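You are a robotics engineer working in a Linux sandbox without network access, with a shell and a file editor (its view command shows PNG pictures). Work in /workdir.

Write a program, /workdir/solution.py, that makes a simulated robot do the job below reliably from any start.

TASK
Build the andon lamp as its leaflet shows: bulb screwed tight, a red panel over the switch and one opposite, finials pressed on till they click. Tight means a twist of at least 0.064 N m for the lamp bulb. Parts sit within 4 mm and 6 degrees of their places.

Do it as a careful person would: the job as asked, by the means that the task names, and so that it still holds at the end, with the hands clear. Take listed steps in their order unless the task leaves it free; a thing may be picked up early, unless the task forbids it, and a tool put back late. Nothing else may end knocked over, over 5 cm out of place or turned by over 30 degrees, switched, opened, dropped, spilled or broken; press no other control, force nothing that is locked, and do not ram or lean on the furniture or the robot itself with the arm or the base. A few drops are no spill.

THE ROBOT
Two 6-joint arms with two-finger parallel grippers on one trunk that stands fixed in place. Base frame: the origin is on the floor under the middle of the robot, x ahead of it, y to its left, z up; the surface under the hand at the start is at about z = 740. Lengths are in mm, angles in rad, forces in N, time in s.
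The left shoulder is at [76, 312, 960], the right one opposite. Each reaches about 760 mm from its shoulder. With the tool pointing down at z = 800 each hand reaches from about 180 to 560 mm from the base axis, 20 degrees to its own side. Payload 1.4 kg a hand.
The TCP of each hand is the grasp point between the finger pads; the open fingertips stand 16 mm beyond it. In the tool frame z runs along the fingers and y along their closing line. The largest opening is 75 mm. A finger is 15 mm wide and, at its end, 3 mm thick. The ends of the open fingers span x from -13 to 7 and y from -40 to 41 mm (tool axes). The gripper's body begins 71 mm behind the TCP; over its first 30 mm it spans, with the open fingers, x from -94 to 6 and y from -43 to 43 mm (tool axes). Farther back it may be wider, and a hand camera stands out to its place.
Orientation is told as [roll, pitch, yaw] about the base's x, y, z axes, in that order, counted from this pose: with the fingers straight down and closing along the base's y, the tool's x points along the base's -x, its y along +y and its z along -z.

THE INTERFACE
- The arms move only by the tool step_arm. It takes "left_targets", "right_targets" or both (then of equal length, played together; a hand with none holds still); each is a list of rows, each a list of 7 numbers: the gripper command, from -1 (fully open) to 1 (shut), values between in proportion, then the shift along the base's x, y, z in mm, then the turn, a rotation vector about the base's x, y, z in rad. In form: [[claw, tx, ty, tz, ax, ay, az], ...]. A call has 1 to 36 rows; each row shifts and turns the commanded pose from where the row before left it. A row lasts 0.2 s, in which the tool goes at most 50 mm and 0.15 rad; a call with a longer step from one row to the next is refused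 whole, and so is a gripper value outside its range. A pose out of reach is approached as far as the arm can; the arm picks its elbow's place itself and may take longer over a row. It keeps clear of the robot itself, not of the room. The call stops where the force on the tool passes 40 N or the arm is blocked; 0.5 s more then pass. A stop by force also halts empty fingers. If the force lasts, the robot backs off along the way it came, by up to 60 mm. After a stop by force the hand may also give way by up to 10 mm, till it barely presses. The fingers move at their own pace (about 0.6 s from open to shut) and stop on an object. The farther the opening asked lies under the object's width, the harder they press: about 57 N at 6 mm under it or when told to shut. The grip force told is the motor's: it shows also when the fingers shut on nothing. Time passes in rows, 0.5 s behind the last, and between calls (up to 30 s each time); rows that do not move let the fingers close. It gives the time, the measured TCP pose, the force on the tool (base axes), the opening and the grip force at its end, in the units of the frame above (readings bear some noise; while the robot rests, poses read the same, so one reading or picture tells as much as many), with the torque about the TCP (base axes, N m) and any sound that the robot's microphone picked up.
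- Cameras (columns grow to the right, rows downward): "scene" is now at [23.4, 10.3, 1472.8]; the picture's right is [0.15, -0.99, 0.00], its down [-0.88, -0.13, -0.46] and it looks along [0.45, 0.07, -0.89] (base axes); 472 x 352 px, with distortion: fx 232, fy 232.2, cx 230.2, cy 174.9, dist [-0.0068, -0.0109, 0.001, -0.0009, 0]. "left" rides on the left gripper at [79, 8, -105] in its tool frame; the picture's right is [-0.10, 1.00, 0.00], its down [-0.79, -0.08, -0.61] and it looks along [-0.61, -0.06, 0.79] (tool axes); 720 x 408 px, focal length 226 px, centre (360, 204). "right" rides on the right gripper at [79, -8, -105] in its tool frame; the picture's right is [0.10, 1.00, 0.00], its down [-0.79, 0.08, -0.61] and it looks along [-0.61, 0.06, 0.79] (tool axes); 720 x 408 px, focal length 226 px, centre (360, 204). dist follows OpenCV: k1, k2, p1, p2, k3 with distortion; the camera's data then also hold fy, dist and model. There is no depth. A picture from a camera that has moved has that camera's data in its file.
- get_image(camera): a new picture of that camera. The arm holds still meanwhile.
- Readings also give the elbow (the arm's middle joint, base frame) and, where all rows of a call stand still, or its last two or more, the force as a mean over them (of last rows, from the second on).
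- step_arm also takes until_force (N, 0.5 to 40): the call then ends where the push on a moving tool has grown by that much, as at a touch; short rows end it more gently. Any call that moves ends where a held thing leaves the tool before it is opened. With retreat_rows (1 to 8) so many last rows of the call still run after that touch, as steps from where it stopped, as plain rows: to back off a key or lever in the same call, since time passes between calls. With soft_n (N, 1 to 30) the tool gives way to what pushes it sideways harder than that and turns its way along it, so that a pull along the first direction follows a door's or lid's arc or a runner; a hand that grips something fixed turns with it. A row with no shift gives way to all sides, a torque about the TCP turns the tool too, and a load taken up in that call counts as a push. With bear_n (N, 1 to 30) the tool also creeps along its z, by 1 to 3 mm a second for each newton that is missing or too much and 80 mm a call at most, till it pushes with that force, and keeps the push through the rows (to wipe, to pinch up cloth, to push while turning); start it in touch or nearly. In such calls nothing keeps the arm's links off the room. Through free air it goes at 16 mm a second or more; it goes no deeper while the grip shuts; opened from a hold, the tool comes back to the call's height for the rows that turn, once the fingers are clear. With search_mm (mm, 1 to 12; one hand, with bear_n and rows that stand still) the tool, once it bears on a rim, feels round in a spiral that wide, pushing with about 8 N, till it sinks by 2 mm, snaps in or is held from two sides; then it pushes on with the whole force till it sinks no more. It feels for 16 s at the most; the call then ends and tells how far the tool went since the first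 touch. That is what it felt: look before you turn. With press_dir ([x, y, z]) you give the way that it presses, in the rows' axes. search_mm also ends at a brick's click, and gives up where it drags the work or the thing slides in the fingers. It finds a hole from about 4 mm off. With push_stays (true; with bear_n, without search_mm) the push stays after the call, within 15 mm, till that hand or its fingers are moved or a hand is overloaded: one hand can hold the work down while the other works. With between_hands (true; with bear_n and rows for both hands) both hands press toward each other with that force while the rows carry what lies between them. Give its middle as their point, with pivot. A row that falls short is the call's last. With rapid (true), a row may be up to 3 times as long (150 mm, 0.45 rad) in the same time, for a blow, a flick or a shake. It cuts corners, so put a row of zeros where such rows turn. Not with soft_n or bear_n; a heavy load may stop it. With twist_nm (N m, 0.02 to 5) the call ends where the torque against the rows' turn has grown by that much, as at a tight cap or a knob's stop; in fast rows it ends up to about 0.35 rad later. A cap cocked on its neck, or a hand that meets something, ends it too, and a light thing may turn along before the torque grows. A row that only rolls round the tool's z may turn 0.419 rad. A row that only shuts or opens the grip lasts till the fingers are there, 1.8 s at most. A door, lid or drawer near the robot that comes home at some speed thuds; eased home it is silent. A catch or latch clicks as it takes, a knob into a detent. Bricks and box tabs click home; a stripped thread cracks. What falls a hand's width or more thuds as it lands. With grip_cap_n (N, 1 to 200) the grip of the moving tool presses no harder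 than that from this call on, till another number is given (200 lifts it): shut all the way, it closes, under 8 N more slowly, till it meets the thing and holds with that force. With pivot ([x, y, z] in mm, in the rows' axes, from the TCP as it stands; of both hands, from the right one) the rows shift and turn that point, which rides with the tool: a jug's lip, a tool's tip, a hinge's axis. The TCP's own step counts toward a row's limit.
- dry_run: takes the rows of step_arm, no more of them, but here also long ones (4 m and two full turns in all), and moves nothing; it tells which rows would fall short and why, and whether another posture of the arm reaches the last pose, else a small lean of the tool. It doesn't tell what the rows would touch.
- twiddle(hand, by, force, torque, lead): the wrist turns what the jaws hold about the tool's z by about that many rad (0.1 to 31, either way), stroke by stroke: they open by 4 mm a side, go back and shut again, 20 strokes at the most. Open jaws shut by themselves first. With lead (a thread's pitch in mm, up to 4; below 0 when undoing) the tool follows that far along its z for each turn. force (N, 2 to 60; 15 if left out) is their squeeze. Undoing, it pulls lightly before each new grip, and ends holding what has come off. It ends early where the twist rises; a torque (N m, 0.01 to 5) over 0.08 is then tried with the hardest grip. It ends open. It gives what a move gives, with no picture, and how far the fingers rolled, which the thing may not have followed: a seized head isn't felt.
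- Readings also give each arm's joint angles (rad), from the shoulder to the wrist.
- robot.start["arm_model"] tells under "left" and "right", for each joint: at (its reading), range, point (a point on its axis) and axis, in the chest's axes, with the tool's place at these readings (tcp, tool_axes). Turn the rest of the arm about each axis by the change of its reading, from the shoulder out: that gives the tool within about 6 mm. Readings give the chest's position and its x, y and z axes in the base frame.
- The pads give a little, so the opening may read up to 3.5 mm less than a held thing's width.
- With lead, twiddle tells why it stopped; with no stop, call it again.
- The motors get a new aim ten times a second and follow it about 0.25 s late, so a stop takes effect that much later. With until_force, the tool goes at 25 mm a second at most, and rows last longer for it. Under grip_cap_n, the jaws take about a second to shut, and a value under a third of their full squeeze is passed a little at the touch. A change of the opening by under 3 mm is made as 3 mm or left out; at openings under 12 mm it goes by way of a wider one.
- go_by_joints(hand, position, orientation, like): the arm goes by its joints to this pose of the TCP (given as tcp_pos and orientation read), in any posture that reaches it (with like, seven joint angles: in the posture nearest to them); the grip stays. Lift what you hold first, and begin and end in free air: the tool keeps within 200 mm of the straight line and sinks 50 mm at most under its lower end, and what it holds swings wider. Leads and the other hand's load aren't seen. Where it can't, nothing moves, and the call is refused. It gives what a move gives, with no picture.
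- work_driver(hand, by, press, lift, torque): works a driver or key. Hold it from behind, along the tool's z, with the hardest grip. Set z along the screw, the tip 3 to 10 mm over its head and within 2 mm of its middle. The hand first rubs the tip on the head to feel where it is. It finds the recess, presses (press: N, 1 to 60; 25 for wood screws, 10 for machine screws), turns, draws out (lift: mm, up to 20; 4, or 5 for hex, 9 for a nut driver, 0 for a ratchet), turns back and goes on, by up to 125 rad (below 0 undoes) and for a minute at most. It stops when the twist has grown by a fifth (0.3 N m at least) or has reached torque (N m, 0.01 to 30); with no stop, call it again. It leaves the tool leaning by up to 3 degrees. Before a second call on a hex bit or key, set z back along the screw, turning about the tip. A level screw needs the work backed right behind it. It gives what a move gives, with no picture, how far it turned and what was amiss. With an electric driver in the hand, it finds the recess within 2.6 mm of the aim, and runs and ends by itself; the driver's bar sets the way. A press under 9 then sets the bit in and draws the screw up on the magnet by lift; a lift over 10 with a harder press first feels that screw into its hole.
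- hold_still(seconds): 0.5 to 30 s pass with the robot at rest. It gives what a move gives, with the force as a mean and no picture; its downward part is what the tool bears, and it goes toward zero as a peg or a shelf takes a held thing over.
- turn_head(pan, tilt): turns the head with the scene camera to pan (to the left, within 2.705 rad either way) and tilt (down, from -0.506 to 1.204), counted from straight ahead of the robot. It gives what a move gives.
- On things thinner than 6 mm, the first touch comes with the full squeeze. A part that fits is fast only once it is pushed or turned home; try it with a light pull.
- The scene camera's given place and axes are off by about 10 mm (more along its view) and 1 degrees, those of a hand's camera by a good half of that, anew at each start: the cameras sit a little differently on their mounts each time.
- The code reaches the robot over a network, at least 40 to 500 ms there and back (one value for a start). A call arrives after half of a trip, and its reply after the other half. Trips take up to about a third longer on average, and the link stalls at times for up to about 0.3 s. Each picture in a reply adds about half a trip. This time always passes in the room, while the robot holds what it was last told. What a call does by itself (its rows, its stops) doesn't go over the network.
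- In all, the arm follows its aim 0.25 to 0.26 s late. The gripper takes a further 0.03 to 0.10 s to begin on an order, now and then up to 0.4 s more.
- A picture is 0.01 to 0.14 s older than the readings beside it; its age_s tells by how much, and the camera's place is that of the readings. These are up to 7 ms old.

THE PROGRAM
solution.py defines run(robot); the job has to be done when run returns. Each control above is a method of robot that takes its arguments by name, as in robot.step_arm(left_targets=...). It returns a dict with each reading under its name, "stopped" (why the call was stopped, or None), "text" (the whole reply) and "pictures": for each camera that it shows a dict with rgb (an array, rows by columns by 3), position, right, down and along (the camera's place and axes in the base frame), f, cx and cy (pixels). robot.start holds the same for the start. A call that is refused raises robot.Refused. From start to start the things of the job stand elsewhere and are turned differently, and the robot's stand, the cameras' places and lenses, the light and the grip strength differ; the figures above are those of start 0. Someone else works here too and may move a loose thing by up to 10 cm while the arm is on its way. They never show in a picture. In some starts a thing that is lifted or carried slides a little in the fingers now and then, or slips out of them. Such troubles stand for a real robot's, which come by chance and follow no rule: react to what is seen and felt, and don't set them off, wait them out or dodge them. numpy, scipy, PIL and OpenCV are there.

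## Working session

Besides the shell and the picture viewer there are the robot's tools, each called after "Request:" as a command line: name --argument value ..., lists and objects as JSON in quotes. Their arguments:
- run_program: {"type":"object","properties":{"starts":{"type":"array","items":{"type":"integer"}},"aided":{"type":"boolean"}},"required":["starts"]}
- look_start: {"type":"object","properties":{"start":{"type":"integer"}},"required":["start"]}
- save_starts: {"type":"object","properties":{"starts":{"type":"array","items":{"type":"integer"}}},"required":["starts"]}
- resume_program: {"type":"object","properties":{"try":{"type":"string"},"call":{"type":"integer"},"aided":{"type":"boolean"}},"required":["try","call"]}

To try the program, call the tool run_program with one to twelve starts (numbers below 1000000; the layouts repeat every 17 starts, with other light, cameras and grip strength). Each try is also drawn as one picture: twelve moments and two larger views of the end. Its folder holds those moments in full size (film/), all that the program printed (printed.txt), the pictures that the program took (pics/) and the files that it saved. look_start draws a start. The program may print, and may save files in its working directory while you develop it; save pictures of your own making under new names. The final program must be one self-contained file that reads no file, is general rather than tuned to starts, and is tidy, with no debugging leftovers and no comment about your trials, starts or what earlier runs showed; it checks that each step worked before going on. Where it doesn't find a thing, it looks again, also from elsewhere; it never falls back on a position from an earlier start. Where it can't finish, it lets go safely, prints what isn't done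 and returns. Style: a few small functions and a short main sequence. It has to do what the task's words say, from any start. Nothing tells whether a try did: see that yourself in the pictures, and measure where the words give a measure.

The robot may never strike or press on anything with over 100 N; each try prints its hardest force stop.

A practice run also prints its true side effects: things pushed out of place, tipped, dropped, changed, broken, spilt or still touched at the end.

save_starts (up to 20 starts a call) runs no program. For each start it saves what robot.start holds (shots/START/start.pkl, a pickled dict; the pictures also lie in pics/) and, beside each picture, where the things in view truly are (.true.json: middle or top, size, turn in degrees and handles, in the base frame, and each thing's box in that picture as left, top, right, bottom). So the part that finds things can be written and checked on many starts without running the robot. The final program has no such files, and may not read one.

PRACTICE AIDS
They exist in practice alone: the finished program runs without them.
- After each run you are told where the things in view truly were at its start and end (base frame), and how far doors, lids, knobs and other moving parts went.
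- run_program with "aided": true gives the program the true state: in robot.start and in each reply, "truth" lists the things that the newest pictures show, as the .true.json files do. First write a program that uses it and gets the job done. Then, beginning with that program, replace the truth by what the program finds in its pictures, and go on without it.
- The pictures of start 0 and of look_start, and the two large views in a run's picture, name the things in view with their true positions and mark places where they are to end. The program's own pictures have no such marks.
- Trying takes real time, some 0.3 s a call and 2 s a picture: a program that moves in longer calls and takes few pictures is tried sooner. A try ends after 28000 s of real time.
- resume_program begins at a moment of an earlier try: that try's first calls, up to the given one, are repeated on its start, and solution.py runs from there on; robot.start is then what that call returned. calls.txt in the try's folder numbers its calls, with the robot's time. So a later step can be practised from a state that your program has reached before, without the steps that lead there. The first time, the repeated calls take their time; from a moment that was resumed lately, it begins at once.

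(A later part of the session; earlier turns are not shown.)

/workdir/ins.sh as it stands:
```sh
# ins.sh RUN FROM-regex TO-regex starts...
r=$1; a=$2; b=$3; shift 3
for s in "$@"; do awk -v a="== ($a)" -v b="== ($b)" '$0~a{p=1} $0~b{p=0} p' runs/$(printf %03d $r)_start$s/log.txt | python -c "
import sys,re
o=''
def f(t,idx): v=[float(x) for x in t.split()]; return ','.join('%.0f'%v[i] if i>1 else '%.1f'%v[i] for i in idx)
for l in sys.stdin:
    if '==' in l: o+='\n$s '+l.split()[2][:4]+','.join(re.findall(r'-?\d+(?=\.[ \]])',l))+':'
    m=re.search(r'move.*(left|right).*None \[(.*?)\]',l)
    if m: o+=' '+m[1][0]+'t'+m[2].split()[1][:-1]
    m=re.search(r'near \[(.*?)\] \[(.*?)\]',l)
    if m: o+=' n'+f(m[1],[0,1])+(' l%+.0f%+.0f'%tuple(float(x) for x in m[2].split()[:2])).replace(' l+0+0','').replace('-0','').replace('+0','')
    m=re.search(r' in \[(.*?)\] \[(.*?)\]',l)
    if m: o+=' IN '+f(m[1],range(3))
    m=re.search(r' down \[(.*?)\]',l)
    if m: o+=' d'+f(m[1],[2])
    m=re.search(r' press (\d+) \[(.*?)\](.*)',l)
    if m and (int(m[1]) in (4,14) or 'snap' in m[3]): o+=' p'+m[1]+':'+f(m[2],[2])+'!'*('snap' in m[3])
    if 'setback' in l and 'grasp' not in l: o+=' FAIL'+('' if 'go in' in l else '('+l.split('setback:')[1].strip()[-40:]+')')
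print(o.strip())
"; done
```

Request:
run_program --starts '[68,69,70,71,72,73,74,75,76,77,78,79]' --aided true

```text
start 68: the program ran to its end; ended at 1624 s after 490 calls; force stops 0; side effects: none; picture: runs/023_start68/film.png
truly, at the start (base frame, mm): battery pack middle [257.0, -17.0, 759.0], turned 159.0 degrees; bulb holder middle [248.0, -198.0, 766.0], turned -104.0 degrees; lamp post middle [515.0, -120.0, 839.0], turned -90.0 degrees; red lamp panel middle [283.0, 220.0, 813.0], turned -90.0 degrees; plain rail middle [390.0, 325.0, 756.0], turned 0.0 degrees; lamp post middle [515.0, -180.0, 839.0], turned -90.0 degrees; cream lamp panel middle [353.0, 220.0, 813.0], turned -90.0 degrees; plain rail middle [390.0, 370.0, 756.0], turned 0.0 degrees; lamp post middle [515.0, -240.0, 839.0], turned -90.0 degrees; red lamp panel middle [423.0, 220.0, 813.0], turned -90.0 degrees; lipped rail middle [483.0, 474.0, 762.0], turned -82.0 degrees; lamp post middle [515.0, -300.0, 839.0], turned -90.0 degrees; cream lamp panel middle [493.0, 220.0, 813.0], turned -90.0 degrees; lipped rail middle [382.0, 495.0, 762.0], turned 36.0 degrees; lamp bulb middle [459.0, -310.0, 767.0], turned 30.0 degrees; brass finial middle [452.0, -57.0, 760.0], turned -174.0 degrees
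truly, at the end (base frame, mm): bulb holder middle [440.0, 48.0, 796.0], turned 90.0 degrees; lamp post middle [496.0, 103.0, 855.0], turned -90.0 degrees; red lamp panel middle [285.0, 220.0, 813.0], turned -90.0 degrees; plain rail middle [390.0, 325.0, 756.0], turned 0.0 degrees; lamp post middle [496.0, -8.0, 855.0], turned -90.0 degrees; cream lamp panel middle [355.0, 220.0, 813.0], turned -90.0 degrees; plain rail middle [390.0, 370.0, 756.0], turned 0.0 degrees; lamp post middle [386.0, 102.0, 855.0], turned -90.0 degrees; red lamp panel middle [416.0, 168.0, 828.0], turned -114.0 degrees; lipped rail middle [483.0, 474.0, 762.0], turned -82.0 degrees; lamp post middle [386.0, -8.0, 855.0], turned -90.0 degrees; cream lamp panel middle [495.0, 220.0, 813.0], turned -90.0 degrees; lipped rail middle [382.0, 495.0, 762.0], turned 36.0 degrees; lamp bulb middle [440.0, 48.0, 822.0], turned -162.0 degrees; brass finial middle [452.0, -57.0, 760.0], turned -174.0 degrees; brass finial middle [549.0, -144.0, 760.0], turned -179.0 degrees
filled 7 of 19

start 69: the program did not end by itself; ended at 207 s after 49 calls; force stops 0; side effects: none; picture: runs/023_start69/film.png
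truly, at the start (base frame, mm): battery pack middle [628.0, 41.0, 755.0], turned 91.0 degrees; bulb holder middle [306.0, -199.0, 766.0], turned -123.0 degrees; lamp post middle [565.0, -170.0, 839.0], turned -90.0 degrees; red lamp panel middle [333.0, 170.0, 813.0], turned -90.0 degrees; plain rail middle [389.0, 271.0, 756.0], turned -12.0 degrees; lamp post middle [565.0, -230.0, 839.0], turned -90.0 degrees; cream lamp panel middle [403.0, 170.0, 813.0], turned -90.0 degrees; plain rail middle [359.0, 419.0, 756.0], turned 172.0 degrees; lamp post middle [565.0, -290.0, 839.0], turned -90.0 degrees; red lamp panel middle [473.0, 170.0, 813.0], turned -90.0 degrees; lipped rail middle [563.0, 358.0, 762.0], turned -75.0 degrees; lamp post middle [565.0, -350.0, 839.0], turned -90.0 degrees; cream lamp panel middle [543.0, 170.0, 813.0], turned -90.0 degrees; lipped rail middle [427.0, 502.0, 751.0], turned -21.0 degrees; lamp bulb middle [326.0, -284.0, 767.0], turned 55.0 degrees; brass finial middle [448.0, 146.0, 760.0], turned 93.0 degrees
truly, at the end (base frame, mm): battery pack middle [628.0, 41.0, 755.0], turned 91.0 degrees; bulb holder middle [306.0, -199.0, 766.0], turned -123.0 degrees; lamp post middle [565.0, -170.0, 839.0], turned -90.0 degrees; red lamp panel middle [333.0, 170.0, 813.0], turned -90.0 degrees; plain rail middle [389.0, 271.0, 756.0], turned -12.0 degrees; lamp post middle [565.0, -230.0, 839.0], turned -90.0 degrees; cream lamp panel middle [403.0, 170.0, 813.0], turned -90.0 degrees; plain rail middle [359.0, 419.0, 756.0], turned 172.0 degrees; lamp post middle [565.0, -290.0, 839.0], turned -90.0 degrees; red lamp panel middle [473.0, 170.0, 813.0], turned -90.0 degrees; lipped rail middle [563.0, 358.0, 762.0], turned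 -75.0 degrees; lamp post middle [565.0, -350.0, 839.0], turned -90.0 degrees; cream lamp panel middle [543.0, 170.0, 813.0], turned -90.0 degrees; lamp bulb middle [326.0, -284.0, 767.0], turned 55.0 degrees; brass finial middle [555.0, -260.0, 760.0], turned 177.0 degrees; brass finial middle [483.0, -151.0, 760.0], turned -13.0 degrees

start 70: the program ran to its end; ended at 2751 s after 699 calls; force stops 0; side effects: none; picture: runs/023_start70/film.png
truly, at the start (base frame, mm): battery pack middle [664.0, 88.0, 748.0], turned 89.0 degrees; bulb holder middle [639.0, -173.0, 762.0], turned 140.0 degrees; lamp post middle [565.0, -120.0, 839.0], turned -90.0 degrees; red lamp panel middle [333.0, 220.0, 813.0], turned -90.0 degrees; plain rail middle [440.0, 325.0, 756.0], turned 0.0 degrees; lamp post middle [565.0, -180.0, 839.0], turned -90.0 degrees; cream lamp panel middle [403.0, 220.0, 813.0], turned -90.0 degrees; plain rail middle [525.0, 507.0, 754.0], turned -157.0 degrees; lamp post middle [565.0, -240.0, 839.0], turned -90.0 degrees; red lamp panel middle [473.0, 220.0, 813.0], turned -90.0 degrees; lipped rail middle [531.0, 416.0, 762.0], turned -6.0 degrees; lamp post middle [565.0, -300.0, 839.0], turned -90.0 degrees; cream lamp panel middle [543.0, 220.0, 813.0], turned -90.0 degrees; lipped rail middle [351.0, 484.0, 762.0], turned -129.0 degrees; lamp bulb middle [498.0, -407.0, 764.0], turned -71.0 degrees; brass finial middle [520.0, -86.0, 760.0], turned 150.0 degrees
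truly, at the end (base frame, mm): lamp post middle [519.0, -2.0, 855.0], turned -89.0 degrees; red lamp panel middle [518.0, 53.0, 849.0], turned -89.0 degrees; plain rail middle [462.0, 107.0, 917.0], turned 1.0 degrees; lamp post middle [517.0, 108.0, 855.0], turned -89.0 degrees; cream lamp panel middle [462.0, 107.0, 849.0], turned 1.0 degrees; plain rail middle [464.0, -4.0, 917.0], turned -179.0 degrees; lamp post middle [407.0, 106.0, 855.0], turned 1.0 degrees; red lamp panel middle [407.0, 51.0, 849.0], turned -89.0 degrees; lipped rail middle [408.0, 50.0, 923.0], turned -89.0 degrees; lamp post middle [409.0, -4.0, 855.0], turned -89.0 degrees; cream lamp panel middle [464.0, -3.0, 849.0], turned 1.0 degrees; lipped rail middle [518.0, 52.0, 923.0], turned 90.0 degrees; brass finial middle [409.0, -4.0, 944.0], turned 148.0 degrees; brass finial middle [407.0, 106.0, 944.0], turned 167.0 degrees; brass finial middle [517.0, 108.0, 944.0], turned -76.0 degrees; brass finial middle [519.0, -2.0, 944.0], turned 89.0 degrees
filled 19 of 19

start 71: the program ran to its end; ended at 2556 s after 635 calls; force stops 0; side effects: none; picture: runs/023_start71/film.png
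truly, at the start (base frame, mm): battery pack middle [447.0, -214.0, 759.0], turned -60.0 degrees; bulb holder middle [302.0, -190.0, 766.0], turned -138.0 degrees; lamp post middle [565.0, -120.0, 839.0], turned -90.0 degrees; red lamp panel middle [333.0, 220.0, 813.0], turned -90.0 degrees; plain rail middle [440.0, 325.0, 756.0], turned 0.0 degrees; lamp post middle [565.0, -180.0, 839.0], turned -90.0 degrees; cream lamp panel middle [403.0, 220.0, 813.0], turned -90.0 degrees; plain rail middle [440.0, 370.0, 756.0], turned 0.0 degrees; lamp post middle [565.0, -240.0, 839.0], turned -90.0 degrees; red lamp panel middle [473.0, 220.0, 813.0], turned -90.0 degrees; lipped rail middle [524.0, 406.0, 762.0], turned 177.0 degrees; lamp post middle [565.0, -300.0, 839.0], turned -90.0 degrees; cream lamp panel middle [543.0, 220.0, 813.0], turned -90.0 degrees; lipped rail middle [453.0, 555.0, 751.0], turned 31.0 degrees; lamp bulb middle [308.0, -310.0, 767.0], turned 23.0 degrees; brass finial middle [374.0, 33.0, 760.0], turned 110.0 degrees
truly, at the end (base frame, mm): bulb holder middle [444.0, 51.0, 796.0], turned 2.0 degrees; lamp post middle [498.0, 107.0, 855.0], turned -89.0 degrees; red lamp panel middle [499.0, 53.0, 849.0], turned -88.0 degrees; plain rail middle [443.0, 106.0, 917.0], turned 2.0 degrees; lamp post middle [501.0, -3.0, 855.0], turned -89.0 degrees; plain rail middle [446.0, -4.0, 917.0], turned 1.0 degrees; lamp post middle [388.0, 104.0, 855.0], turned -88.0 degrees; red lamp panel middle [390.0, 50.0, 849.0], turned -88.0 degrees; lipped rail middle [390.0, 49.0, 923.0], turned 91.0 degrees; lamp post middle [391.0, -6.0, 855.0], turned -88.0 degrees; cream lamp panel middle [446.0, -4.0, 849.0], turned 2.0 degrees; lipped rail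 middle [500.0, 52.0, 923.0], turned -88.0 degrees; lamp bulb middle [444.0, 51.0, 822.0], turned 174.0 degrees; brass finial middle [498.0, 107.0, 944.0], turned -79.0 degrees; brass finial middle [391.0, -5.0, 944.0], turned -115.0 degrees; brass finial middle [388.0, 104.0, 944.0], turned -132.0 degrees
filled 19 of 19

start 72: the program ran to its end; ended at 2579 s after 679 calls; force stops 0; side effects: none; picture: runs/023_start72/film.png
truly, at the start (base frame, mm): battery pack middle [310.0, 202.0, 759.0], turned -76.0 degrees; bulb holder middle [264.0, 124.0, 766.0], turned -44.0 degrees; lamp post middle [515.0, -20.0, 839.0], turned -90.0 degrees; red lamp panel middle [283.0, 320.0, 813.0], turned -90.0 degrees; plain rail middle [257.0, 499.0, 756.0], turned 81.0 degrees; lamp post middle [515.0, -80.0, 839.0], turned -90.0 degrees; cream lamp panel middle [353.0, 320.0, 813.0], turned -90.0 degrees; plain rail middle [390.0, 470.0, 756.0], turned 0.0 degrees; lamp post middle [515.0, -140.0, 839.0], turned -90.0 degrees; red lamp panel middle [423.0, 320.0, 813.0], turned -90.0 degrees; lipped rail middle [390.0, 515.0, 762.0], turned 0.0 degrees; lamp post middle [515.0, -200.0, 839.0], turned -90.0 degrees; cream lamp panel middle [493.0, 320.0, 813.0], turned -90.0 degrees; lipped rail middle [422.0, 626.0, 749.0], turned 17.0 degrees; lamp bulb middle [276.0, -138.0, 767.0], turned -79.0 degrees; brass finial middle [565.0, -54.0, 760.0], turned -29.0 degrees
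truly, at the end (base frame, mm): bulb holder middle [440.0, 150.0, 796.0], turned -90.0 degrees; lamp post middle [495.0, 204.0, 855.0], turned -91.0 degrees; red lamp panel middle [495.0, 149.0, 849.0], turned 89.0 degrees; plain rail middle [439.0, 94.0, 918.0], turned -1.0 degrees; lamp post middle [384.0, 95.0, 855.0], turned -1.0 degrees; cream lamp panel middle [441.0, 205.0, 849.0], turned -1.0 degrees; plain rail middle [441.0, 204.0, 917.0], turned -1.0 degrees; lamp post middle [386.0, 205.0, 855.0], turned -91.0 degrees; red lamp panel middle [385.0, 151.0, 849.0], turned -91.0 degrees; lipped rail middle [494.0, 149.0, 923.0], turned -91.0 degrees; lamp post middle [494.0, 94.0, 855.0], turned 179.0 degrees; cream lamp panel middle [439.0, 95.0, 849.0], turned -1.0 degrees; lipped rail middle [385.0, 150.0, 923.0], turned -91.0 degrees; lamp bulb middle [440.0, 150.0, 822.0], turned -124.0 degrees; brass finial middle [384.0, 95.0, 944.0], turned -16.0 degrees; brass finial middle [495.0, 204.0, 944.0], turned -69.0 degrees
filled 19 of 19

start 73: the program ran to its end; ended at 3612 s after 1062 calls; force stops 0; side effects: an rail4 is still touched; picture: runs/023_start73/film.png
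truly, at the start (base frame, mm): battery pack middle [317.0, -303.0, 759.0], turned -76.0 degrees; bulb holder middle [226.0, -164.0, 765.0], turned 127.0 degrees; lamp post middle [515.0, -220.0, 839.0], turned -90.0 degrees; red lamp panel middle [283.0, 120.0, 813.0], turned -90.0 degrees; plain rail middle [390.0, 225.0, 756.0], turned 0.0 degrees; lamp post middle [515.0, -280.0, 839.0], turned -90.0 degrees; cream lamp panel middle [353.0, 120.0, 813.0], turned -90.0 degrees; plain rail middle [449.0, 479.0, 745.0], turned -147.0 degrees; lamp post middle [515.0, -340.0, 839.0], turned -90.0 degrees; red lamp panel middle [423.0, 120.0, 813.0], turned -90.0 degrees; lipped rail middle [352.0, 323.0, 762.0], turned 67.0 degrees; lamp post middle [515.0, -400.0, 839.0], turned -90.0 degrees; cream lamp panel middle [493.0, 120.0, 813.0], turned -90.0 degrees; lipped rail middle [521.0, 296.0, 762.0], turned -69.0 degrees; lamp bulb middle [554.0, -369.0, 767.0], turned -60.0 degrees; brass finial middle [218.0, -61.0, 748.0], turned -128.0 degrees
truly, at the end (base frame, mm): lamp post middle [503.0, 11.0, 855.0], turned -91.0 degrees; red lamp panel middle [501.0, -44.0, 849.0], turned -91.0 degrees; plain rail middle [449.0, 15.0, 918.0], turned -3.0 degrees; cream lamp panel middle [448.0, 13.0, 850.0], turned -2.0 degrees; plain rail middle [448.0, -95.0, 918.0], turned 178.0 degrees; lamp post middle [393.0, 15.0, 855.0], turned -91.0 degrees; red lamp panel middle [392.0, -40.0, 850.0], turned -91.0 degrees; lipped rail middle [503.0, -43.0, 924.0], turned -91.0 degrees; lamp post middle [391.0, -95.0, 855.0], turned -1.0 degrees; cream lamp panel middle [446.0, -97.0, 850.0], turned -2.0 degrees; lipped rail middle [394.0, -37.0, 924.0], turned -91.0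 degrees; brass finial middle [218.0, -61.0, 748.0], turned -128.0 degrees; brass finial middle [395.0, 18.0, 944.0], turned 106.0 degrees; brass finial middle [503.0, -98.0, 944.0], turned -98.0 degrees; brass finial middle [504.0, 12.0, 944.0], turned -15.0 degrees; lamp parts board middle [401.0, -49.0, 755.0], turned -90.0 degrees
filled 18 of 19

start 74: the program ran to its end; ended at 2405 s after 682 calls; force stops 0; side effects: none; picture: runs/023_start74/film.png
truly, at the start (base frame, mm): battery pack middle [242.0, -128.0, 759.0], turned 178.0 degrees; bulb holder middle [379.0, -188.0, 766.0], turned -59.0 degrees; lamp post middle [515.0, -120.0, 839.0], turned -90.0 degrees; red lamp panel middle [283.0, 220.0, 813.0], turned -90.0 degrees; plain rail middle [390.0, 325.0, 756.0], turned 0.0 degrees; lamp post middle [515.0, -180.0, 839.0], turned -90.0 degrees; cream lamp panel middle [353.0, 220.0, 813.0], turned -90.0 degrees; plain rail middle [351.0, 372.0, 756.0], turned 179.0 degrees; lamp post middle [515.0, -240.0, 839.0], turned -90.0 degrees; red lamp panel middle [423.0, 220.0, 813.0], turned -90.0 degrees; lipped rail middle [499.0, 469.0, 762.0], turned 40.0 degrees; lamp post middle [515.0, -300.0, 839.0], turned -90.0 degrees; cream lamp panel middle [493.0, 220.0, 813.0], turned -90.0 degrees; lipped rail middle [332.0, 528.0, 749.0], turned -179.0 degrees; lamp bulb middle [455.0, -323.0, 767.0], turned -14.0 degrees; brass finial middle [582.0, -16.0, 748.0], turned -71.0 degrees
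truly, at the end (base frame, mm): lamp post middle [495.0, 105.0, 855.0], turned -90.0 degrees; red lamp panel middle [385.0, 51.0, 849.0], turned -90.0 degrees; plain rail middle [440.0, 106.0, 917.0], turned 0.0 degrees; lamp post middle [495.0, -5.0, 855.0], turned -90.0 degrees; cream lamp panel middle [440.0, 105.0, 849.0], turned 0.0 degrees; plain rail middle [441.0, -5.0, 917.0], turned -179.0 degrees; lamp post middle [385.0, 106.0, 855.0], turned 0.0 degrees; red lamp panel middle [495.0, 51.0, 849.0], turned -90.0 degrees; lipped rail middle [496.0, 50.0, 923.0], turned -90.0 degrees; lamp post middle [385.0, -5.0, 855.0], turned -90.0 degrees; cream lamp panel middle [440.0, -5.0, 849.0], turned 0.0 degrees; lipped rail middle [385.0, 51.0, 923.0], turned 90.0 degrees; lamp bulb middle [440.0, 50.0, 822.0], turned -159.0 degrees; brass finial middle [581.0, -16.0, 748.0], turned -78.0 degrees; brass finial middle [385.0, 106.0, 944.0], turned -180.0 degrees; brass finial middle [495.0, 105.0, 944.0], turned 166.0 degrees
filled 18 of 19

start 75: the program ran to its end; ended at 2167 s after 687 calls; force stops 0; side effects: none; picture: runs/023_start75/film.png
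truly, at the start (base frame, mm): battery pack middle [331.0, -89.0, 759.0], turned -147.0 degrees; bulb holder middle [652.0, -230.0, 761.0], turned -108.0 degrees; lamp post middle [565.0, -220.0, 839.0], turned -90.0 degrees; red lamp panel middle [333.0, 120.0, 813.0], turned -90.0 degrees; plain rail middle [440.0, 225.0, 756.0], turned 0.0 degrees; lamp post middle [565.0, -280.0, 839.0], turned -90.0 degrees; cream lamp panel middle [403.0, 120.0, 813.0], turned -90.0 degrees; plain rail middle [440.0, 270.0, 756.0], turned 0.0 degrees; lamp post middle [565.0, -340.0, 839.0], turned -90.0 degrees; red lamp panel middle [473.0, 120.0, 813.0], turned -90.0 degrees; lipped rail middle [440.0, 315.0, 762.0], turned 0.0 degrees; lamp post middle [565.0, -400.0, 839.0], turned -90.0 degrees; cream lamp panel middle [543.0, 120.0, 813.0], turned -90.0 degrees; lipped rail middle [500.0, 414.0, 758.0], turned 60.0 degrees; lamp bulb middle [500.0, -461.0, 767.0], turned -99.0 degrees; brass finial middle [474.0, -204.0, 760.0], turned -28.0 degrees
truly, at the end (base frame, mm): lamp post middle [400.0, -104.0, 855.0], turned -1.0 degrees; red lamp panel middle [510.0, -50.0, 849.0], turned -91.0 degrees; plain rail middle [454.0, -105.0, 918.0], turned -1.0 degrees; lamp post middle [511.0, 4.0, 855.0], turned -91.0 degrees; cream lamp panel middle [456.0, 5.0, 849.0], turned -1.0 degrees; plain rail middle [456.0, 5.0, 917.0], turned -1.0 degrees; lamp post middle [510.0, -106.0, 855.0], turned -91.0 degrees; red lamp panel middle [401.0, -49.0, 849.0], turned -91.0 degrees; lipped rail middle [400.0, -50.0, 923.0], turned -91.0 degrees; lamp post middle [401.0, 6.0, 855.0], turned -91.0 degrees; cream lamp panel middle [455.0, -105.0, 849.0], turned -1.0 degrees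; lipped rail middle [510.0, -51.0, 923.0], turned -91.0 degrees; brass finial middle [510.0, -106.0, 944.0], turned -52.0 degrees; brass finial middle [511.0, 4.0, 944.0], turned -87.0 degrees; brass finial middle [400.0, -104.0, 944.0], turned -16.0 degrees; brass finial middle [401.0, 6.0, 944.0], turned 83.0 degrees
filled 19 of 19

start 76: the program ran to its end; ended at 1898 s after 430 calls; force stops 0; side effects: none; picture: runs/023_start76/film.png
truly, at the start (base frame, mm): battery pack middle [310.0, 69.0, 759.0], turned 75.0 degrees; bulb holder middle [398.0, -4.0, 766.0], turned -159.0 degrees; lamp post middle [565.0, -20.0, 839.0], turned -90.0 degrees; red lamp panel middle [333.0, 320.0, 813.0], turned -90.0 degrees; plain rail middle [495.0, 425.0, 756.0], turned 175.0 degrees; lamp post middle [565.0, -80.0, 839.0], turned -90.0 degrees; cream lamp panel middle [403.0, 320.0, 813.0], turned -90.0 degrees; plain rail middle [407.0, 476.0, 756.0], turned -8.0 degrees; lamp post middle [565.0, -140.0, 839.0], turned -90.0 degrees; red lamp panel middle [473.0, 320.0, 813.0], turned -90.0 degrees; lipped rail middle [485.0, 622.0, 749.0], turned -176.0 degrees; lamp post middle [565.0, -200.0, 839.0], turned -90.0 degrees; cream lamp panel middle [543.0, 320.0, 813.0], turned -90.0 degrees; lipped rail middle [440.0, 560.0, 762.0], turned 0.0 degrees; lamp bulb middle [494.0, -230.0, 767.0], turned 62.0 degrees; brass finial middle [369.0, 197.0, 760.0], turned -85.0 degrees
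truly, at the end (base frame, mm): bulb holder middle [456.0, 150.0, 796.0], turned -91.0 degrees; lamp post middle [385.0, -136.0, 760.0], turned -32.0 degrees; red lamp panel middle [335.0, 320.0, 813.0], turned -90.0 degrees; plain rail middle [495.0, 425.0, 756.0], turned 175.0 degrees; lamp post middle [565.0, -80.0, 839.0], turned -90.0 degrees; cream lamp panel middle [405.0, 320.0, 813.0], turned -90.0 degrees; plain rail middle [407.0, 476.0, 756.0], turned -8.0 degrees; lamp post middle [565.0, -140.0, 839.0], turned -90.0 degrees; red lamp panel middle [475.0, 320.0, 813.0], turned -90.0 degrees; lipped rail middle [485.0, 622.0, 749.0], turned -176.0 degrees; lamp post middle [565.0, -200.0, 839.0], turned -90.0 degrees; cream lamp panel middle [545.0, 320.0, 813.0], turned -90.0 degrees; lipped rail middle [440.0, 560.0, 762.0], turned 0.0 degrees; lamp bulb middle [456.0, 150.0, 822.0], turned -177.0 degrees; brass finial middle [339.0, -90.0, 760.0], turned 173.0 degrees; brass finial middle [388.0, -277.0, 760.0], turned 66.0 degrees
filled 3 of 19

start 77: the program ran to its end; ended at 2123 s after 475 calls; force stops 0; side effects: none; picture: runs/023_start77/film.png
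truly, at the start (base frame, mm): battery pack middle [313.0, -56.0, 759.0], turned -167.0 degrees; bulb holder middle [391.0, -170.0, 766.0], turned -21.0 degrees; lamp post middle [565.0, -70.0, 839.0], turned -90.0 degrees; red lamp panel middle [333.0, 270.0, 813.0], turned -90.0 degrees; plain rail middle [440.0, 375.0, 756.0], turned 0.0 degrees; lamp post middle [565.0, -130.0, 839.0], turned -90.0 degrees; cream lamp panel middle [403.0, 270.0, 813.0], turned -90.0 degrees; plain rail middle [455.0, 620.0, 749.0], turned 152.0 degrees; lamp post middle [565.0, -190.0, 839.0], turned -90.0 degrees; red lamp panel middle [473.0, 270.0, 813.0], turned -90.0 degrees; lipped rail middle [440.0, 465.0, 762.0], turned 0.0 degrees; lamp post middle [565.0, -250.0, 839.0], turned -90.0 degrees; cream lamp panel middle [543.0, 270.0, 813.0], turned -90.0 degrees; lipped rail middle [440.0, 510.0, 762.0], turned 0.0 degrees; lamp bulb middle [484.0, -283.0, 767.0], turned 14.0 degrees; brass finial middle [428.0, -107.0, 760.0], turned -7.0 degrees
truly, at the end (base frame, mm): bulb holder middle [451.0, 103.0, 796.0], turned -86.0 degrees; lamp post middle [504.0, 160.0, 855.0], turned -87.0 degrees; red lamp panel middle [335.0, 270.0, 813.0], turned -90.0 degrees; plain rail middle [440.0, 375.0, 756.0], turned 0.0 degrees; lamp post middle [509.0, 51.0, 855.0], turned -87.0 degrees; cream lamp panel middle [405.0, 270.0, 813.0], turned -90.0 degrees; plain rail middle [455.0, 620.0, 749.0], turned 152.0 degrees; lamp post middle [394.0, 155.0, 855.0], turned 3.0 degrees; red lamp panel middle [475.0, 270.0, 813.0], turned -90.0 degrees; lipped rail middle [440.0, 465.0, 762.0], turned 0.0 degrees; lamp post middle [566.0, -249.0, 839.0], turned -90.0 degrees;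 cream lamp panel middle [545.0, 270.0, 813.0], turned -90.0 degrees; lipped rail middle [440.0, 510.0, 762.0], turned 0.0 degrees; lamp bulb middle [451.0, 103.0, 822.0], turned -138.0 degrees; brass finial middle [428.0, -107.0, 760.0], turned -7.0 degrees; brass finial middle [415.0, -17.0, 760.0], turned -70.0 degrees
filled 6 of 19

start 78: the program ran to its end; ended at 2696 s after 669 calls; force stops 0; side effects: none; picture: runs/023_start78/film.png
truly, at the start (base frame, mm): battery pack middle [394.0, -32.0, 759.0], turned 107.0 degrees; bulb holder middle [498.0, -88.0, 766.0], turned 125.0 degrees; lamp post middle [565.0, -20.0, 839.0], turned -90.0 degrees; red lamp panel middle [333.0, 320.0, 813.0], turned -90.0 degrees; plain rail middle [440.0, 425.0, 756.0], turned 0.0 degrees; lamp post middle [565.0, -80.0, 839.0], turned -90.0 degrees; cream lamp panel middle [403.0, 320.0, 813.0], turned -90.0 degrees; plain rail middle [440.0, 470.0, 756.0], turned 0.0 degrees; lamp post middle [565.0, -140.0, 839.0], turned -90.0 degrees; red lamp panel middle [473.0, 320.0, 813.0], turned -90.0 degrees; lipped rail middle [440.0, 515.0, 762.0], turned 0.0 degrees; lamp post middle [565.0, -200.0, 839.0], turned -90.0 degrees; cream lamp panel middle [543.0, 320.0, 813.0], turned -90.0 degrees; lipped rail middle [447.0, 617.0, 758.0], turned -133.0 degrees; lamp bulb middle [428.0, -175.0, 767.0], turned 74.0 degrees; brass finial middle [286.0, -46.0, 760.0], turned -2.0 degrees
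truly, at the end (base frame, mm): bulb holder middle [450.0, 151.0, 796.0], turned -178.0 degrees; lamp post middle [503.0, 208.0, 855.0], turned -88.0 degrees; red lamp panel middle [505.0, 154.0, 849.0], turned -88.0 degrees; plain rail middle [448.0, 207.0, 917.0], turned 1.0 degrees; lamp post middle [507.0, 98.0, 855.0], turned -88.0 degrees; cream lamp panel middle [449.0, 207.0, 849.0], turned 1.0 degrees; plain rail middle [452.0, 96.0, 917.0], turned 2.0 degrees; lamp post middle [393.0, 205.0, 855.0], turned 2.0 degrees; red lamp panel middle [395.0, 150.0, 849.0], turned -88.0 degrees; lipped rail middle [505.0, 153.0, 923.0], turned -88.0 degrees; lamp post middle [397.0, 95.0, 855.0], turned -88.0 degrees; cream lamp panel middle [453.0, 96.0, 849.0], turned -178.0 degrees; lipped rail middle [395.0, 149.0, 923.0], turned 91.0 degrees; lamp bulb middle [450.0, 151.0, 822.0], turned 172.0 degrees; brass finial middle [503.0, 208.0, 944.0], turned 3.0 degrees; brass finial middle [397.0, 95.0, 944.0], turned 39.0 degrees
filled 19 of 19

start 79: the program ran to its end; ended at 1764 s after 566 calls; force stops 0; side effects: none; picture: runs/023_start79/film.png
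truly, at the start (base frame, mm): battery pack middle [271.0, -151.0, 759.0], turned 92.0 degrees; bulb holder middle [405.0, -161.0, 766.0], turned -37.0 degrees; lamp post middle [515.0, -120.0, 839.0], turned -90.0 degrees; red lamp panel middle [283.0, 220.0, 813.0], turned -90.0 degrees; plain rail middle [390.0, 325.0, 756.0], turned 0.0 degrees; lamp post middle [515.0, -180.0, 839.0], turned -90.0 degrees; cream lamp panel middle [353.0, 220.0, 813.0], turned -90.0 degrees; plain rail middle [461.0, 563.0, 745.0], turned -18.0 degrees; lamp post middle [515.0, -240.0, 839.0], turned -90.0 degrees; red lamp panel middle [423.0, 220.0, 813.0], turned -90.0 degrees; lipped rail middle [360.0, 380.0, 762.0], turned 174.0 degrees; lamp post middle [515.0, -300.0, 839.0], turned -90.0 degrees; cream lamp panel middle [493.0, 220.0, 813.0], turned -90.0 degrees; lipped rail middle [390.0, 460.0, 762.0], turned 0.0 degrees; lamp bulb middle [459.0, -338.0, 767.0], turned 66.0 degrees; brass finial middle [263.0, 38.0, 760.0], turned -116.0 degrees
truly, at the end (base frame, mm): bulb holder middle [445.0, 56.0, 796.0], turned 86.0 degrees; lamp post middle [505.0, 107.0, 855.0], turned -95.0 degrees; red lamp panel middle [391.0, 61.0, 849.0], turned -95.0 degrees; plain rail middle [390.0, 325.0, 756.0], turned 0.0 degrees; lamp post middle [496.0, -3.0, 855.0], turned -95.0 degrees; cream lamp panel middle [352.0, 246.0, 813.0], turned -90.0 degrees; plain rail middle [461.0, 563.0, 745.0], turned -18.0 degrees; lamp post middle [396.0, 115.0, 855.0], turned -95.0 degrees; red lamp panel middle [501.0, 51.0, 849.0], turned -95.0 degrees; lipped rail middle [360.0, 380.0, 762.0], turned 174.0 degrees; lamp post middle [387.0, 6.0, 855.0], turned -95.0 degrees; cream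 lamp panel middle [495.0, 220.0, 813.0], turned -90.0 degrees; lipped rail middle [390.0, 460.0, 762.0], turned 0.0 degrees; lamp bulb middle [445.0, 56.0, 822.0], turned 168.0 degrees; brass finial middle [263.0, 38.0, 760.0], turned -116.0 degrees; brass finial middle [250.0, 178.0, 760.0], turned 62.0 degrees
filled 9 of 19
```

```bash
cd /workdir; for s in 68 69 70 71 72 73 74 75 76 77 78 79; do echo "--- $s"; grep -E "setback|Could|Not done|Traceback|Error|== end|LAMP|lamp not" runs/023_start$s/log.txt | sed 's/^\[[0-9]*\] *//' | sort | uniq -c | sort -rn | cut -c1-150; done; tail -5 runs/023_start69/log.txt | cut -c1-250; cat runs/023_start69/printed.txt | tail; free -m
```

```text
--- 68
     16 setback: the red panel does not go in
      2 setback: the red panel does not come into line with its seat
      2 setback: the lamp is not where it was
      1 lamp not found (np.float64(0.23), 913)
      1 lamp not found (np.float64(0.2), 780)
      1 Not done: put in a red panel, put in a red panel, put in a cream panel, put in a cream panel, put in a plain rail, put in a plain rail, put in
      1 Could not put in a red panel: the red panel does not go in.
      1 == end t=1624 cpu=348 7
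--- 69
--- 70
      1 setback: the finial does not go in
      1 == end t=2751 cpu=495 19
--- 71
      3 setback: the post does not go in
      1 setback: the plain rail does not go in
      1 setback: the cream panel is not where it was
      1 setback: the cream panel does not go in
      1 == end t=2556 cpu=424 19
--- 72
      4 setback: the post does not go in
      1 setback: the red panel does not go in
      1 setback: the finial is not where it was
      1 setback: the finial does not go in
      1 == end t=2579 cpu=494 19
--- 73
     24 setback: no free way for the arm
      8 setback: the post does not go in
      5 setback: no bulb is in sight
      2 setback: the lamp is not where it was
      2 setback: the finial has moved
      1 setback: the red panel does not go in
      1 setback: the lipped rail does not go in
      1 setback: the finial does not snap on
      1 setback: the finial does not go in
      1 setback: the fingers do not get round the lipped rail
      1 setback: the bulb is not where it was
      1 setback: the bulb does not go in
      1 lamp not found (np.float64(0.22), 1605)
      1 lamp not found (np.float64(0.22), 1414)
      1 lamp not found (np.float64(0.21), 1440)
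      1 Not done: press on a finial
      1 Could not press on a finial: no free way for the arm.
      1 Could not draw the hands clear: no free way for the arm.
      1 == end t=3612 cpu=1467 18
--- 74
     20 setback: no hand finds a way to do it
      1 setback: the post does not go in
      1 setback: the finial is not where it was
      1 setback: the cream panel is not where it was
      1 setback: the bulb is not where it was
      1 lamp not found (np.float64(0.2), 2455)
      1 Not done: press on a finial
      1 Could not press on a finial: no hand finds a way to do it.
      1 == end t=2404 cpu=718 18
--- 75
      1 setback: the plain rail is not where it was
      1 setback: the plain rail does not go in
      1 setback: the lipped rail does not go in
      1 setback: the finial does not snap on
      1 setback: the bulb does not sit in its seat
      1 setback: no hand finds a way to do it
      1 == end t=2167 cpu=447 19
--- 76
     16 setback: the post does not go in
      3 setback: the lamp is not where it was
      1 setback: the holder does not go in
      1 setback: the bulb is not where it was
      1 lamp not found (np.float64(0.25), 429)
      1 lamp not found (np.float64(0.24), 423)
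      1 lamp not found (np.float64(0.18), 437)
      1 Not done: put in a post, put in a post, put in a post, put in a post, put in a red panel, put in a red panel, put in a cream panel, put in a c
      1 Could not put in a post: the post does not go in.
      1 == end t=1898 cpu=380 3
--- 77
     20 setback: the post does not go in
      1 Not done: put in a post, put in a red panel, put in a red panel, put in a cream panel, put in a cream panel, put in a plain rail, put in a pla
      1 Could not put in a post: the post does not go in.
      1 == end t=2123 cpu=322 6
--- 78
      1 setback: the lipped rail does not go in
      1 == end t=2696 cpu=609 19
--- 79
     20 setback: the cream panel does not go in
      1 setback: the post does not go in
      1 setback: the lamp is not where it was
      1 setback: the fingers do not get round the battery
      1 setback: the bulb is not where it was
      1 lamp not found (np.float64(0.26), 654)
      1 lamp not found (np.float64(0.26), 624)
      1 Not done: put in a cream panel, put in a cream panel, put in a plain rail, put in a plain rail, put in a lipped rail, put in a lipped rail, pr
      1 Could not put in a cream panel: the cream panel does not go in.
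      1 == end t=1764 cpu=370 9
[41]   found plain rail [-131.  419.    6.] 0 0.57 (array([ 0.3,  0.2, -0.7]), 172.0, 0)
[43]   examined plain rail [-131.  419.    6.] [(np.float64(0.81), 177)] (array([-132.,  419.,    4.]), 0, False, 2, np.float64(0.95), np.float64(0.64), (array([ 0.5, -0.4,  1.5]), 172.0, 0))
[45]   examined plain rail [-132.  419.    4.] [(np.float64(0.81), 179), (np.float64(0.82), 145)] (array([-131.,  418.,    4.]), 0, False, 1, np.float64(0.81), np.float64(0.53), (array([0.5, 0.9, 0.9]), 172.0, 0))
[45]   found lipped rail [ 72. 357.   9.] 0 0.44 (array([0.6, 0.8, 1.5]), -75.0, 0)
[47]   examined lipped rail [ 72. 357.   9.] [(np.float64(0.56), 170)] (array([ 73., 357.,   8.]), 0, False, 0, np.float64(0.96), np.float64(0.56), (array([-0.4,  1. ,  2.5]), -75.0, 0))
               total        used        free      shared  buff/cache   available
Mem:            3984         362        3139          13         714        3622
Swap:              0           0           0
```

```bash
cd /workdir && dmesg 2>/dev/null | tail -5; cat /sys/fs/cgroup/memory.events 2>/dev/null; ./ins.sh 23 "battery" "red" 68 70 71 72 73 74 75 76 77 78 79 | grep -v "^[0-9]* \(batt\|hold\|bulb\)" | cut -c1-520
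```

```text
68 post55,55: rt45 n0.7,0.2 l+1-1 IN -0.0,0.3,-14 d-1
68 post55,-55: rt30 n-0.7,-0.0 l-1+1 IN 0.3,-0.4,-15 d0
68 post-55,55: rt30 n-0.5,-0.4 l-1-1 IN -1.2,-1.4,-12 d-1
68 post-55,-55: rt15 n0.7,-0.1 l+1+1 IN -0.6,0.3,-12 d1 d1 d0
70 post55,55: rt50 n0.4,0.8 l-1+1 IN -0.2,-0.1,-14 d0
70 post55,-55: rt30 n0.1,-0.1 l+1-1 IN -0.5,0.6,-14 d-0
70 post-55,55: rt30 n0.5,-0.2 l-1+1 IN 0.5,-0.6,-13 d0
70 post-55,-55: rt20 n0.9,0.9 l+1-1 IN 0.1,-0.0,-11 d1 d1 d0
71 post55,55: rt45 n-0.9,-0.5 l-1+1 IN -1.9,-0.0,-0 FAIL rt49 n-0.4,-1.1 l-1-1 IN -3.7,-0.8,-9 d11 d6 FAIL rt49 n0.1,-1.0 l-1+1 IN -2.6,-0.2,-13 d5 d2 d-1
71 post55,-55: rt30 n-0.3,-0.8 l-1-1 IN -6.6,-6.2,-0 FAIL rt30 n-0.0,0.3 l-1-1 IN -1.2,-0.3,-9 d-0
71 post-55,55: rt30 n0.0,-0.4 l-1-1 IN -1.2,-0.1,-10 d-0
71 post-55,-55: rt20 n0.9,-0.5 l+1-1 IN 0.2,0.1,-11 d0
72 post55,55: lt30 n-0.2,0.3 l+1-1 IN -0.5,0.0,-10 d-0
72 post55,-55: rt40 n0.5,-0.5 l-1-1 IN -6.1,-4.5,-1 FAIL rt40 n-0.2,-0.5 l-1-1 IN -7.0,-5.6,-1 FAIL rt40 n-0.1,-2.2 l+1-1 IN -1.2,1.1,-15 d-1
72 post-55,55: rt40 n0.6,0.9 l-1+1 IN -6.7,-0.0,-1 FAIL rt40 n-0.3,0.1 l+1-1 IN 0.1,-1.9,-11 d2 d-1
72 post-55,-55: rt25 n1.2,2.1 l+1+1 IN 3.7,3.6,-0 FAIL rt25 n-0.1,-0.7 l-1-1 IN 0.6,-1.4,-11 d1 d-0
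73 post55,55: rt25 n-0.3,0.7 l-1-1 IN -6.2,-5.7,-1 FAIL rt25 n-0.1,-0.3 l+1-1 IN -1.1,0.2,-11 d-0
73 post55,-55: rt20 n-0.4,-0.2 l+1+1 IN 5.9,-0.2,-1 FAIL rt21 n0.5,0.2 l-1+1 IN -2.6,-2.5,-2 FAIL rt21 n-0.3,-0.6 l-1+1 IN -3.1,-0.2,-2 FAIL rt21 n1.5,-0.0 l-1-1 IN -4.0,-1.9,-2 FAIL rt21 n2.4,-1.0 l+1+1 IN 3.6,-0.0,-2 FAIL rt21 n-0.3,-0.2 l-1-1 IN -1.4,-2.8,-2 FAIL rt21 n-0.2,0.7 l-1-1 IN -4.6,-3.6,-2 FAIL rt21 n-1.1,0.3 l-1-1 IN -0.0,-0.7,-9 d0
73 post-55,55: rt50 n0.6,0.8 l+1+1 IN -0.9,-0.0,-9 d1 d0 d-0
73 post-55,-55: rt50 n0.4,0.3 l+1+1 IN -0.1,-0.5,-9 d1 d0
74 post55,55: rt45 n-1.4,-1.0 l+1-1 IN -0.5,0.2,-10 d3 d-0
74 post55,-55: rt25 n-0.6,0.6 l-1+1 IN -2.4,1.8,0 FAIL rt25 n-1.1,0.2 l-1+1 IN 0.8,-0.8,-12 d0
74 post-55,55: rt25 n0.9,0.6 l-1-1 IN -0.6,0.4,-14 d0
74 post-55,-55: rt15 n0.7,-0.4 l+1+1 IN -0.6,0.2,-10 d1 d1 d-0
75 post55,55: rt30 n1.1,-0.3 l-1+1 IN -0.9,-0.4,-8 d1 d-0
75 post55,-55: rt20 n0.0,-0.4 l-1-1 IN -0.8,0.1,-11 d-0
75 post-55,55: rt20 n0.3,0.0 l-1+1 IN -0.2,0.4,-12 d0
75 post-55,-55: rt55 n-0.4,0.6 l-1+1 IN -0.3,0.8,-10 d1 d1 d-1
76 post55,55: lt40 n1.0,0.2 l-1-1 IN 3.9,-0.4,5 FAIL lt45 n0.1,-0.6 l+1+1 IN 2.9,-1.1,5 FAIL lt45 n0.9,-0.4 l-1-1 IN 4.0,1.2,5 FAIL lt45 n0.7,-0.6 l+1+1 IN 3.0,-0.0,5 FAIL lt45 n0.8,-0.7 l+1+1 IN 3.5,-0.6,5 FAIL lt45 n0.2,-1.0 l+1+1 IN 2.6,0.5,5 FAIL lt46 n0.7,-0.5 l-1-1 IN 4.1,0.7,5 FAIL lt45 n1.3,0.5 l-1-1 IN 2.7,-1.5,5 FAIL lt45 n1.6,-0.5 l+1+1 IN 0.2,-3.4,5 FAIL lt45 n0.8,-0.9 l+1-1 IN 2.8,0.2,5 FAIL lt45 n1.7,-0.7 l+1+1 IN 4.8,-2.8,7 FAIL lt54 n0.3,-0.4 l+1+1 IN 4.3,-2.2,6 FAIL lt55 n0.6,0.1 l-1-1 IN 5.4,1.1,6
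76 end:
77 post55,55: lt55 n-0.8,0.1 l-1-1 IN -0.7,0.2,-8 d-0
77 post55,-55: rt35 n-1.7,-0.6 l-1+1 IN -0.2,-0.1,-12 d-0
77 post-55,55: rt35 n1.0,0.3 l+1-1 IN -0.1,0.5,-13 d2 d1 d-0
77 post-55,-55: rt20 n0.4,-1.2 l+1-1 IN -2.9,2.9,7 FAIL rt20 n0.5,0.1 l-1+1 IN 3.0,-1.9,7 FAIL rt21 n0.2,-0.8 l-1+1 IN 2.1,-2.2,6 FAIL rt20 n0.1,-0.4 l-1-1 IN -0.1,1.6,6 FAIL rt21 n0.4,-0.3 l-1-1 IN -0.0,-0.6,6 FAIL rt21 n0.9,-0.0 l+1+1 IN -1.4,-0.4,-13 d6 d5 FAIL rt20 n-2.0,-2.4 l-1-1 IN 0.2,0.8,-12 d7 d6 FAIL rt20 n-2.1,-1.4 l-1-1 IN 0.6,-0.1,0 FAIL rt20 n0.7,-0.5 l+1-1 IN 1.3,0.7,-12 d6 d5 FAIL rt20 n0.6,0.7 l+1+1 IN 2.0,0.9,-12 d7 d5 FAIL rt20 n-0.8,-0.4 l+1-1 IN -0.6,2.3,6 FAIL rt20 n0.5,-0.1 l-1+1 IN 1.4,-1.7
77 end:
78 post55,55: lt40 n-0.4,-0.3 l-1-1 IN -0.8,0.4,-9 d-0
78 post55,-55: rt45 n1.4,0.8 l+1-1 IN -1.9,1.0,-19 d-1
78 post-55,55: rt45 n0.0,0.9 l+1-1 IN 0.2,-0.3,-14 d-1
78 post-55,-55: rt30 n-0.6,-1.0 l+1+1 IN -1.0,-0.6,-16 d2 d1
79 post55,55: rt45 FAIL(the lamp is not where it was) rt45 n1.0,-0.8 l+1-1 IN -0.0,0.6,-11 d2 d-1
79 post55,-55: rt30 n-0.3,-1.1 l-1-1 IN -0.8,0.2,-10 d1 d0
79 post-55,55: rt30 n-0.8,0.4 l-1-1 IN -5.3,-5.6,0 FAIL rt30 n0.2,0.3 l-1+1 IN -1.1,0.7,-12 d0
79 post-55,-55: rt20 n-0.3,-0.7 l-1-1 IN -0.5,-0.7,-10 d1 d0
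```

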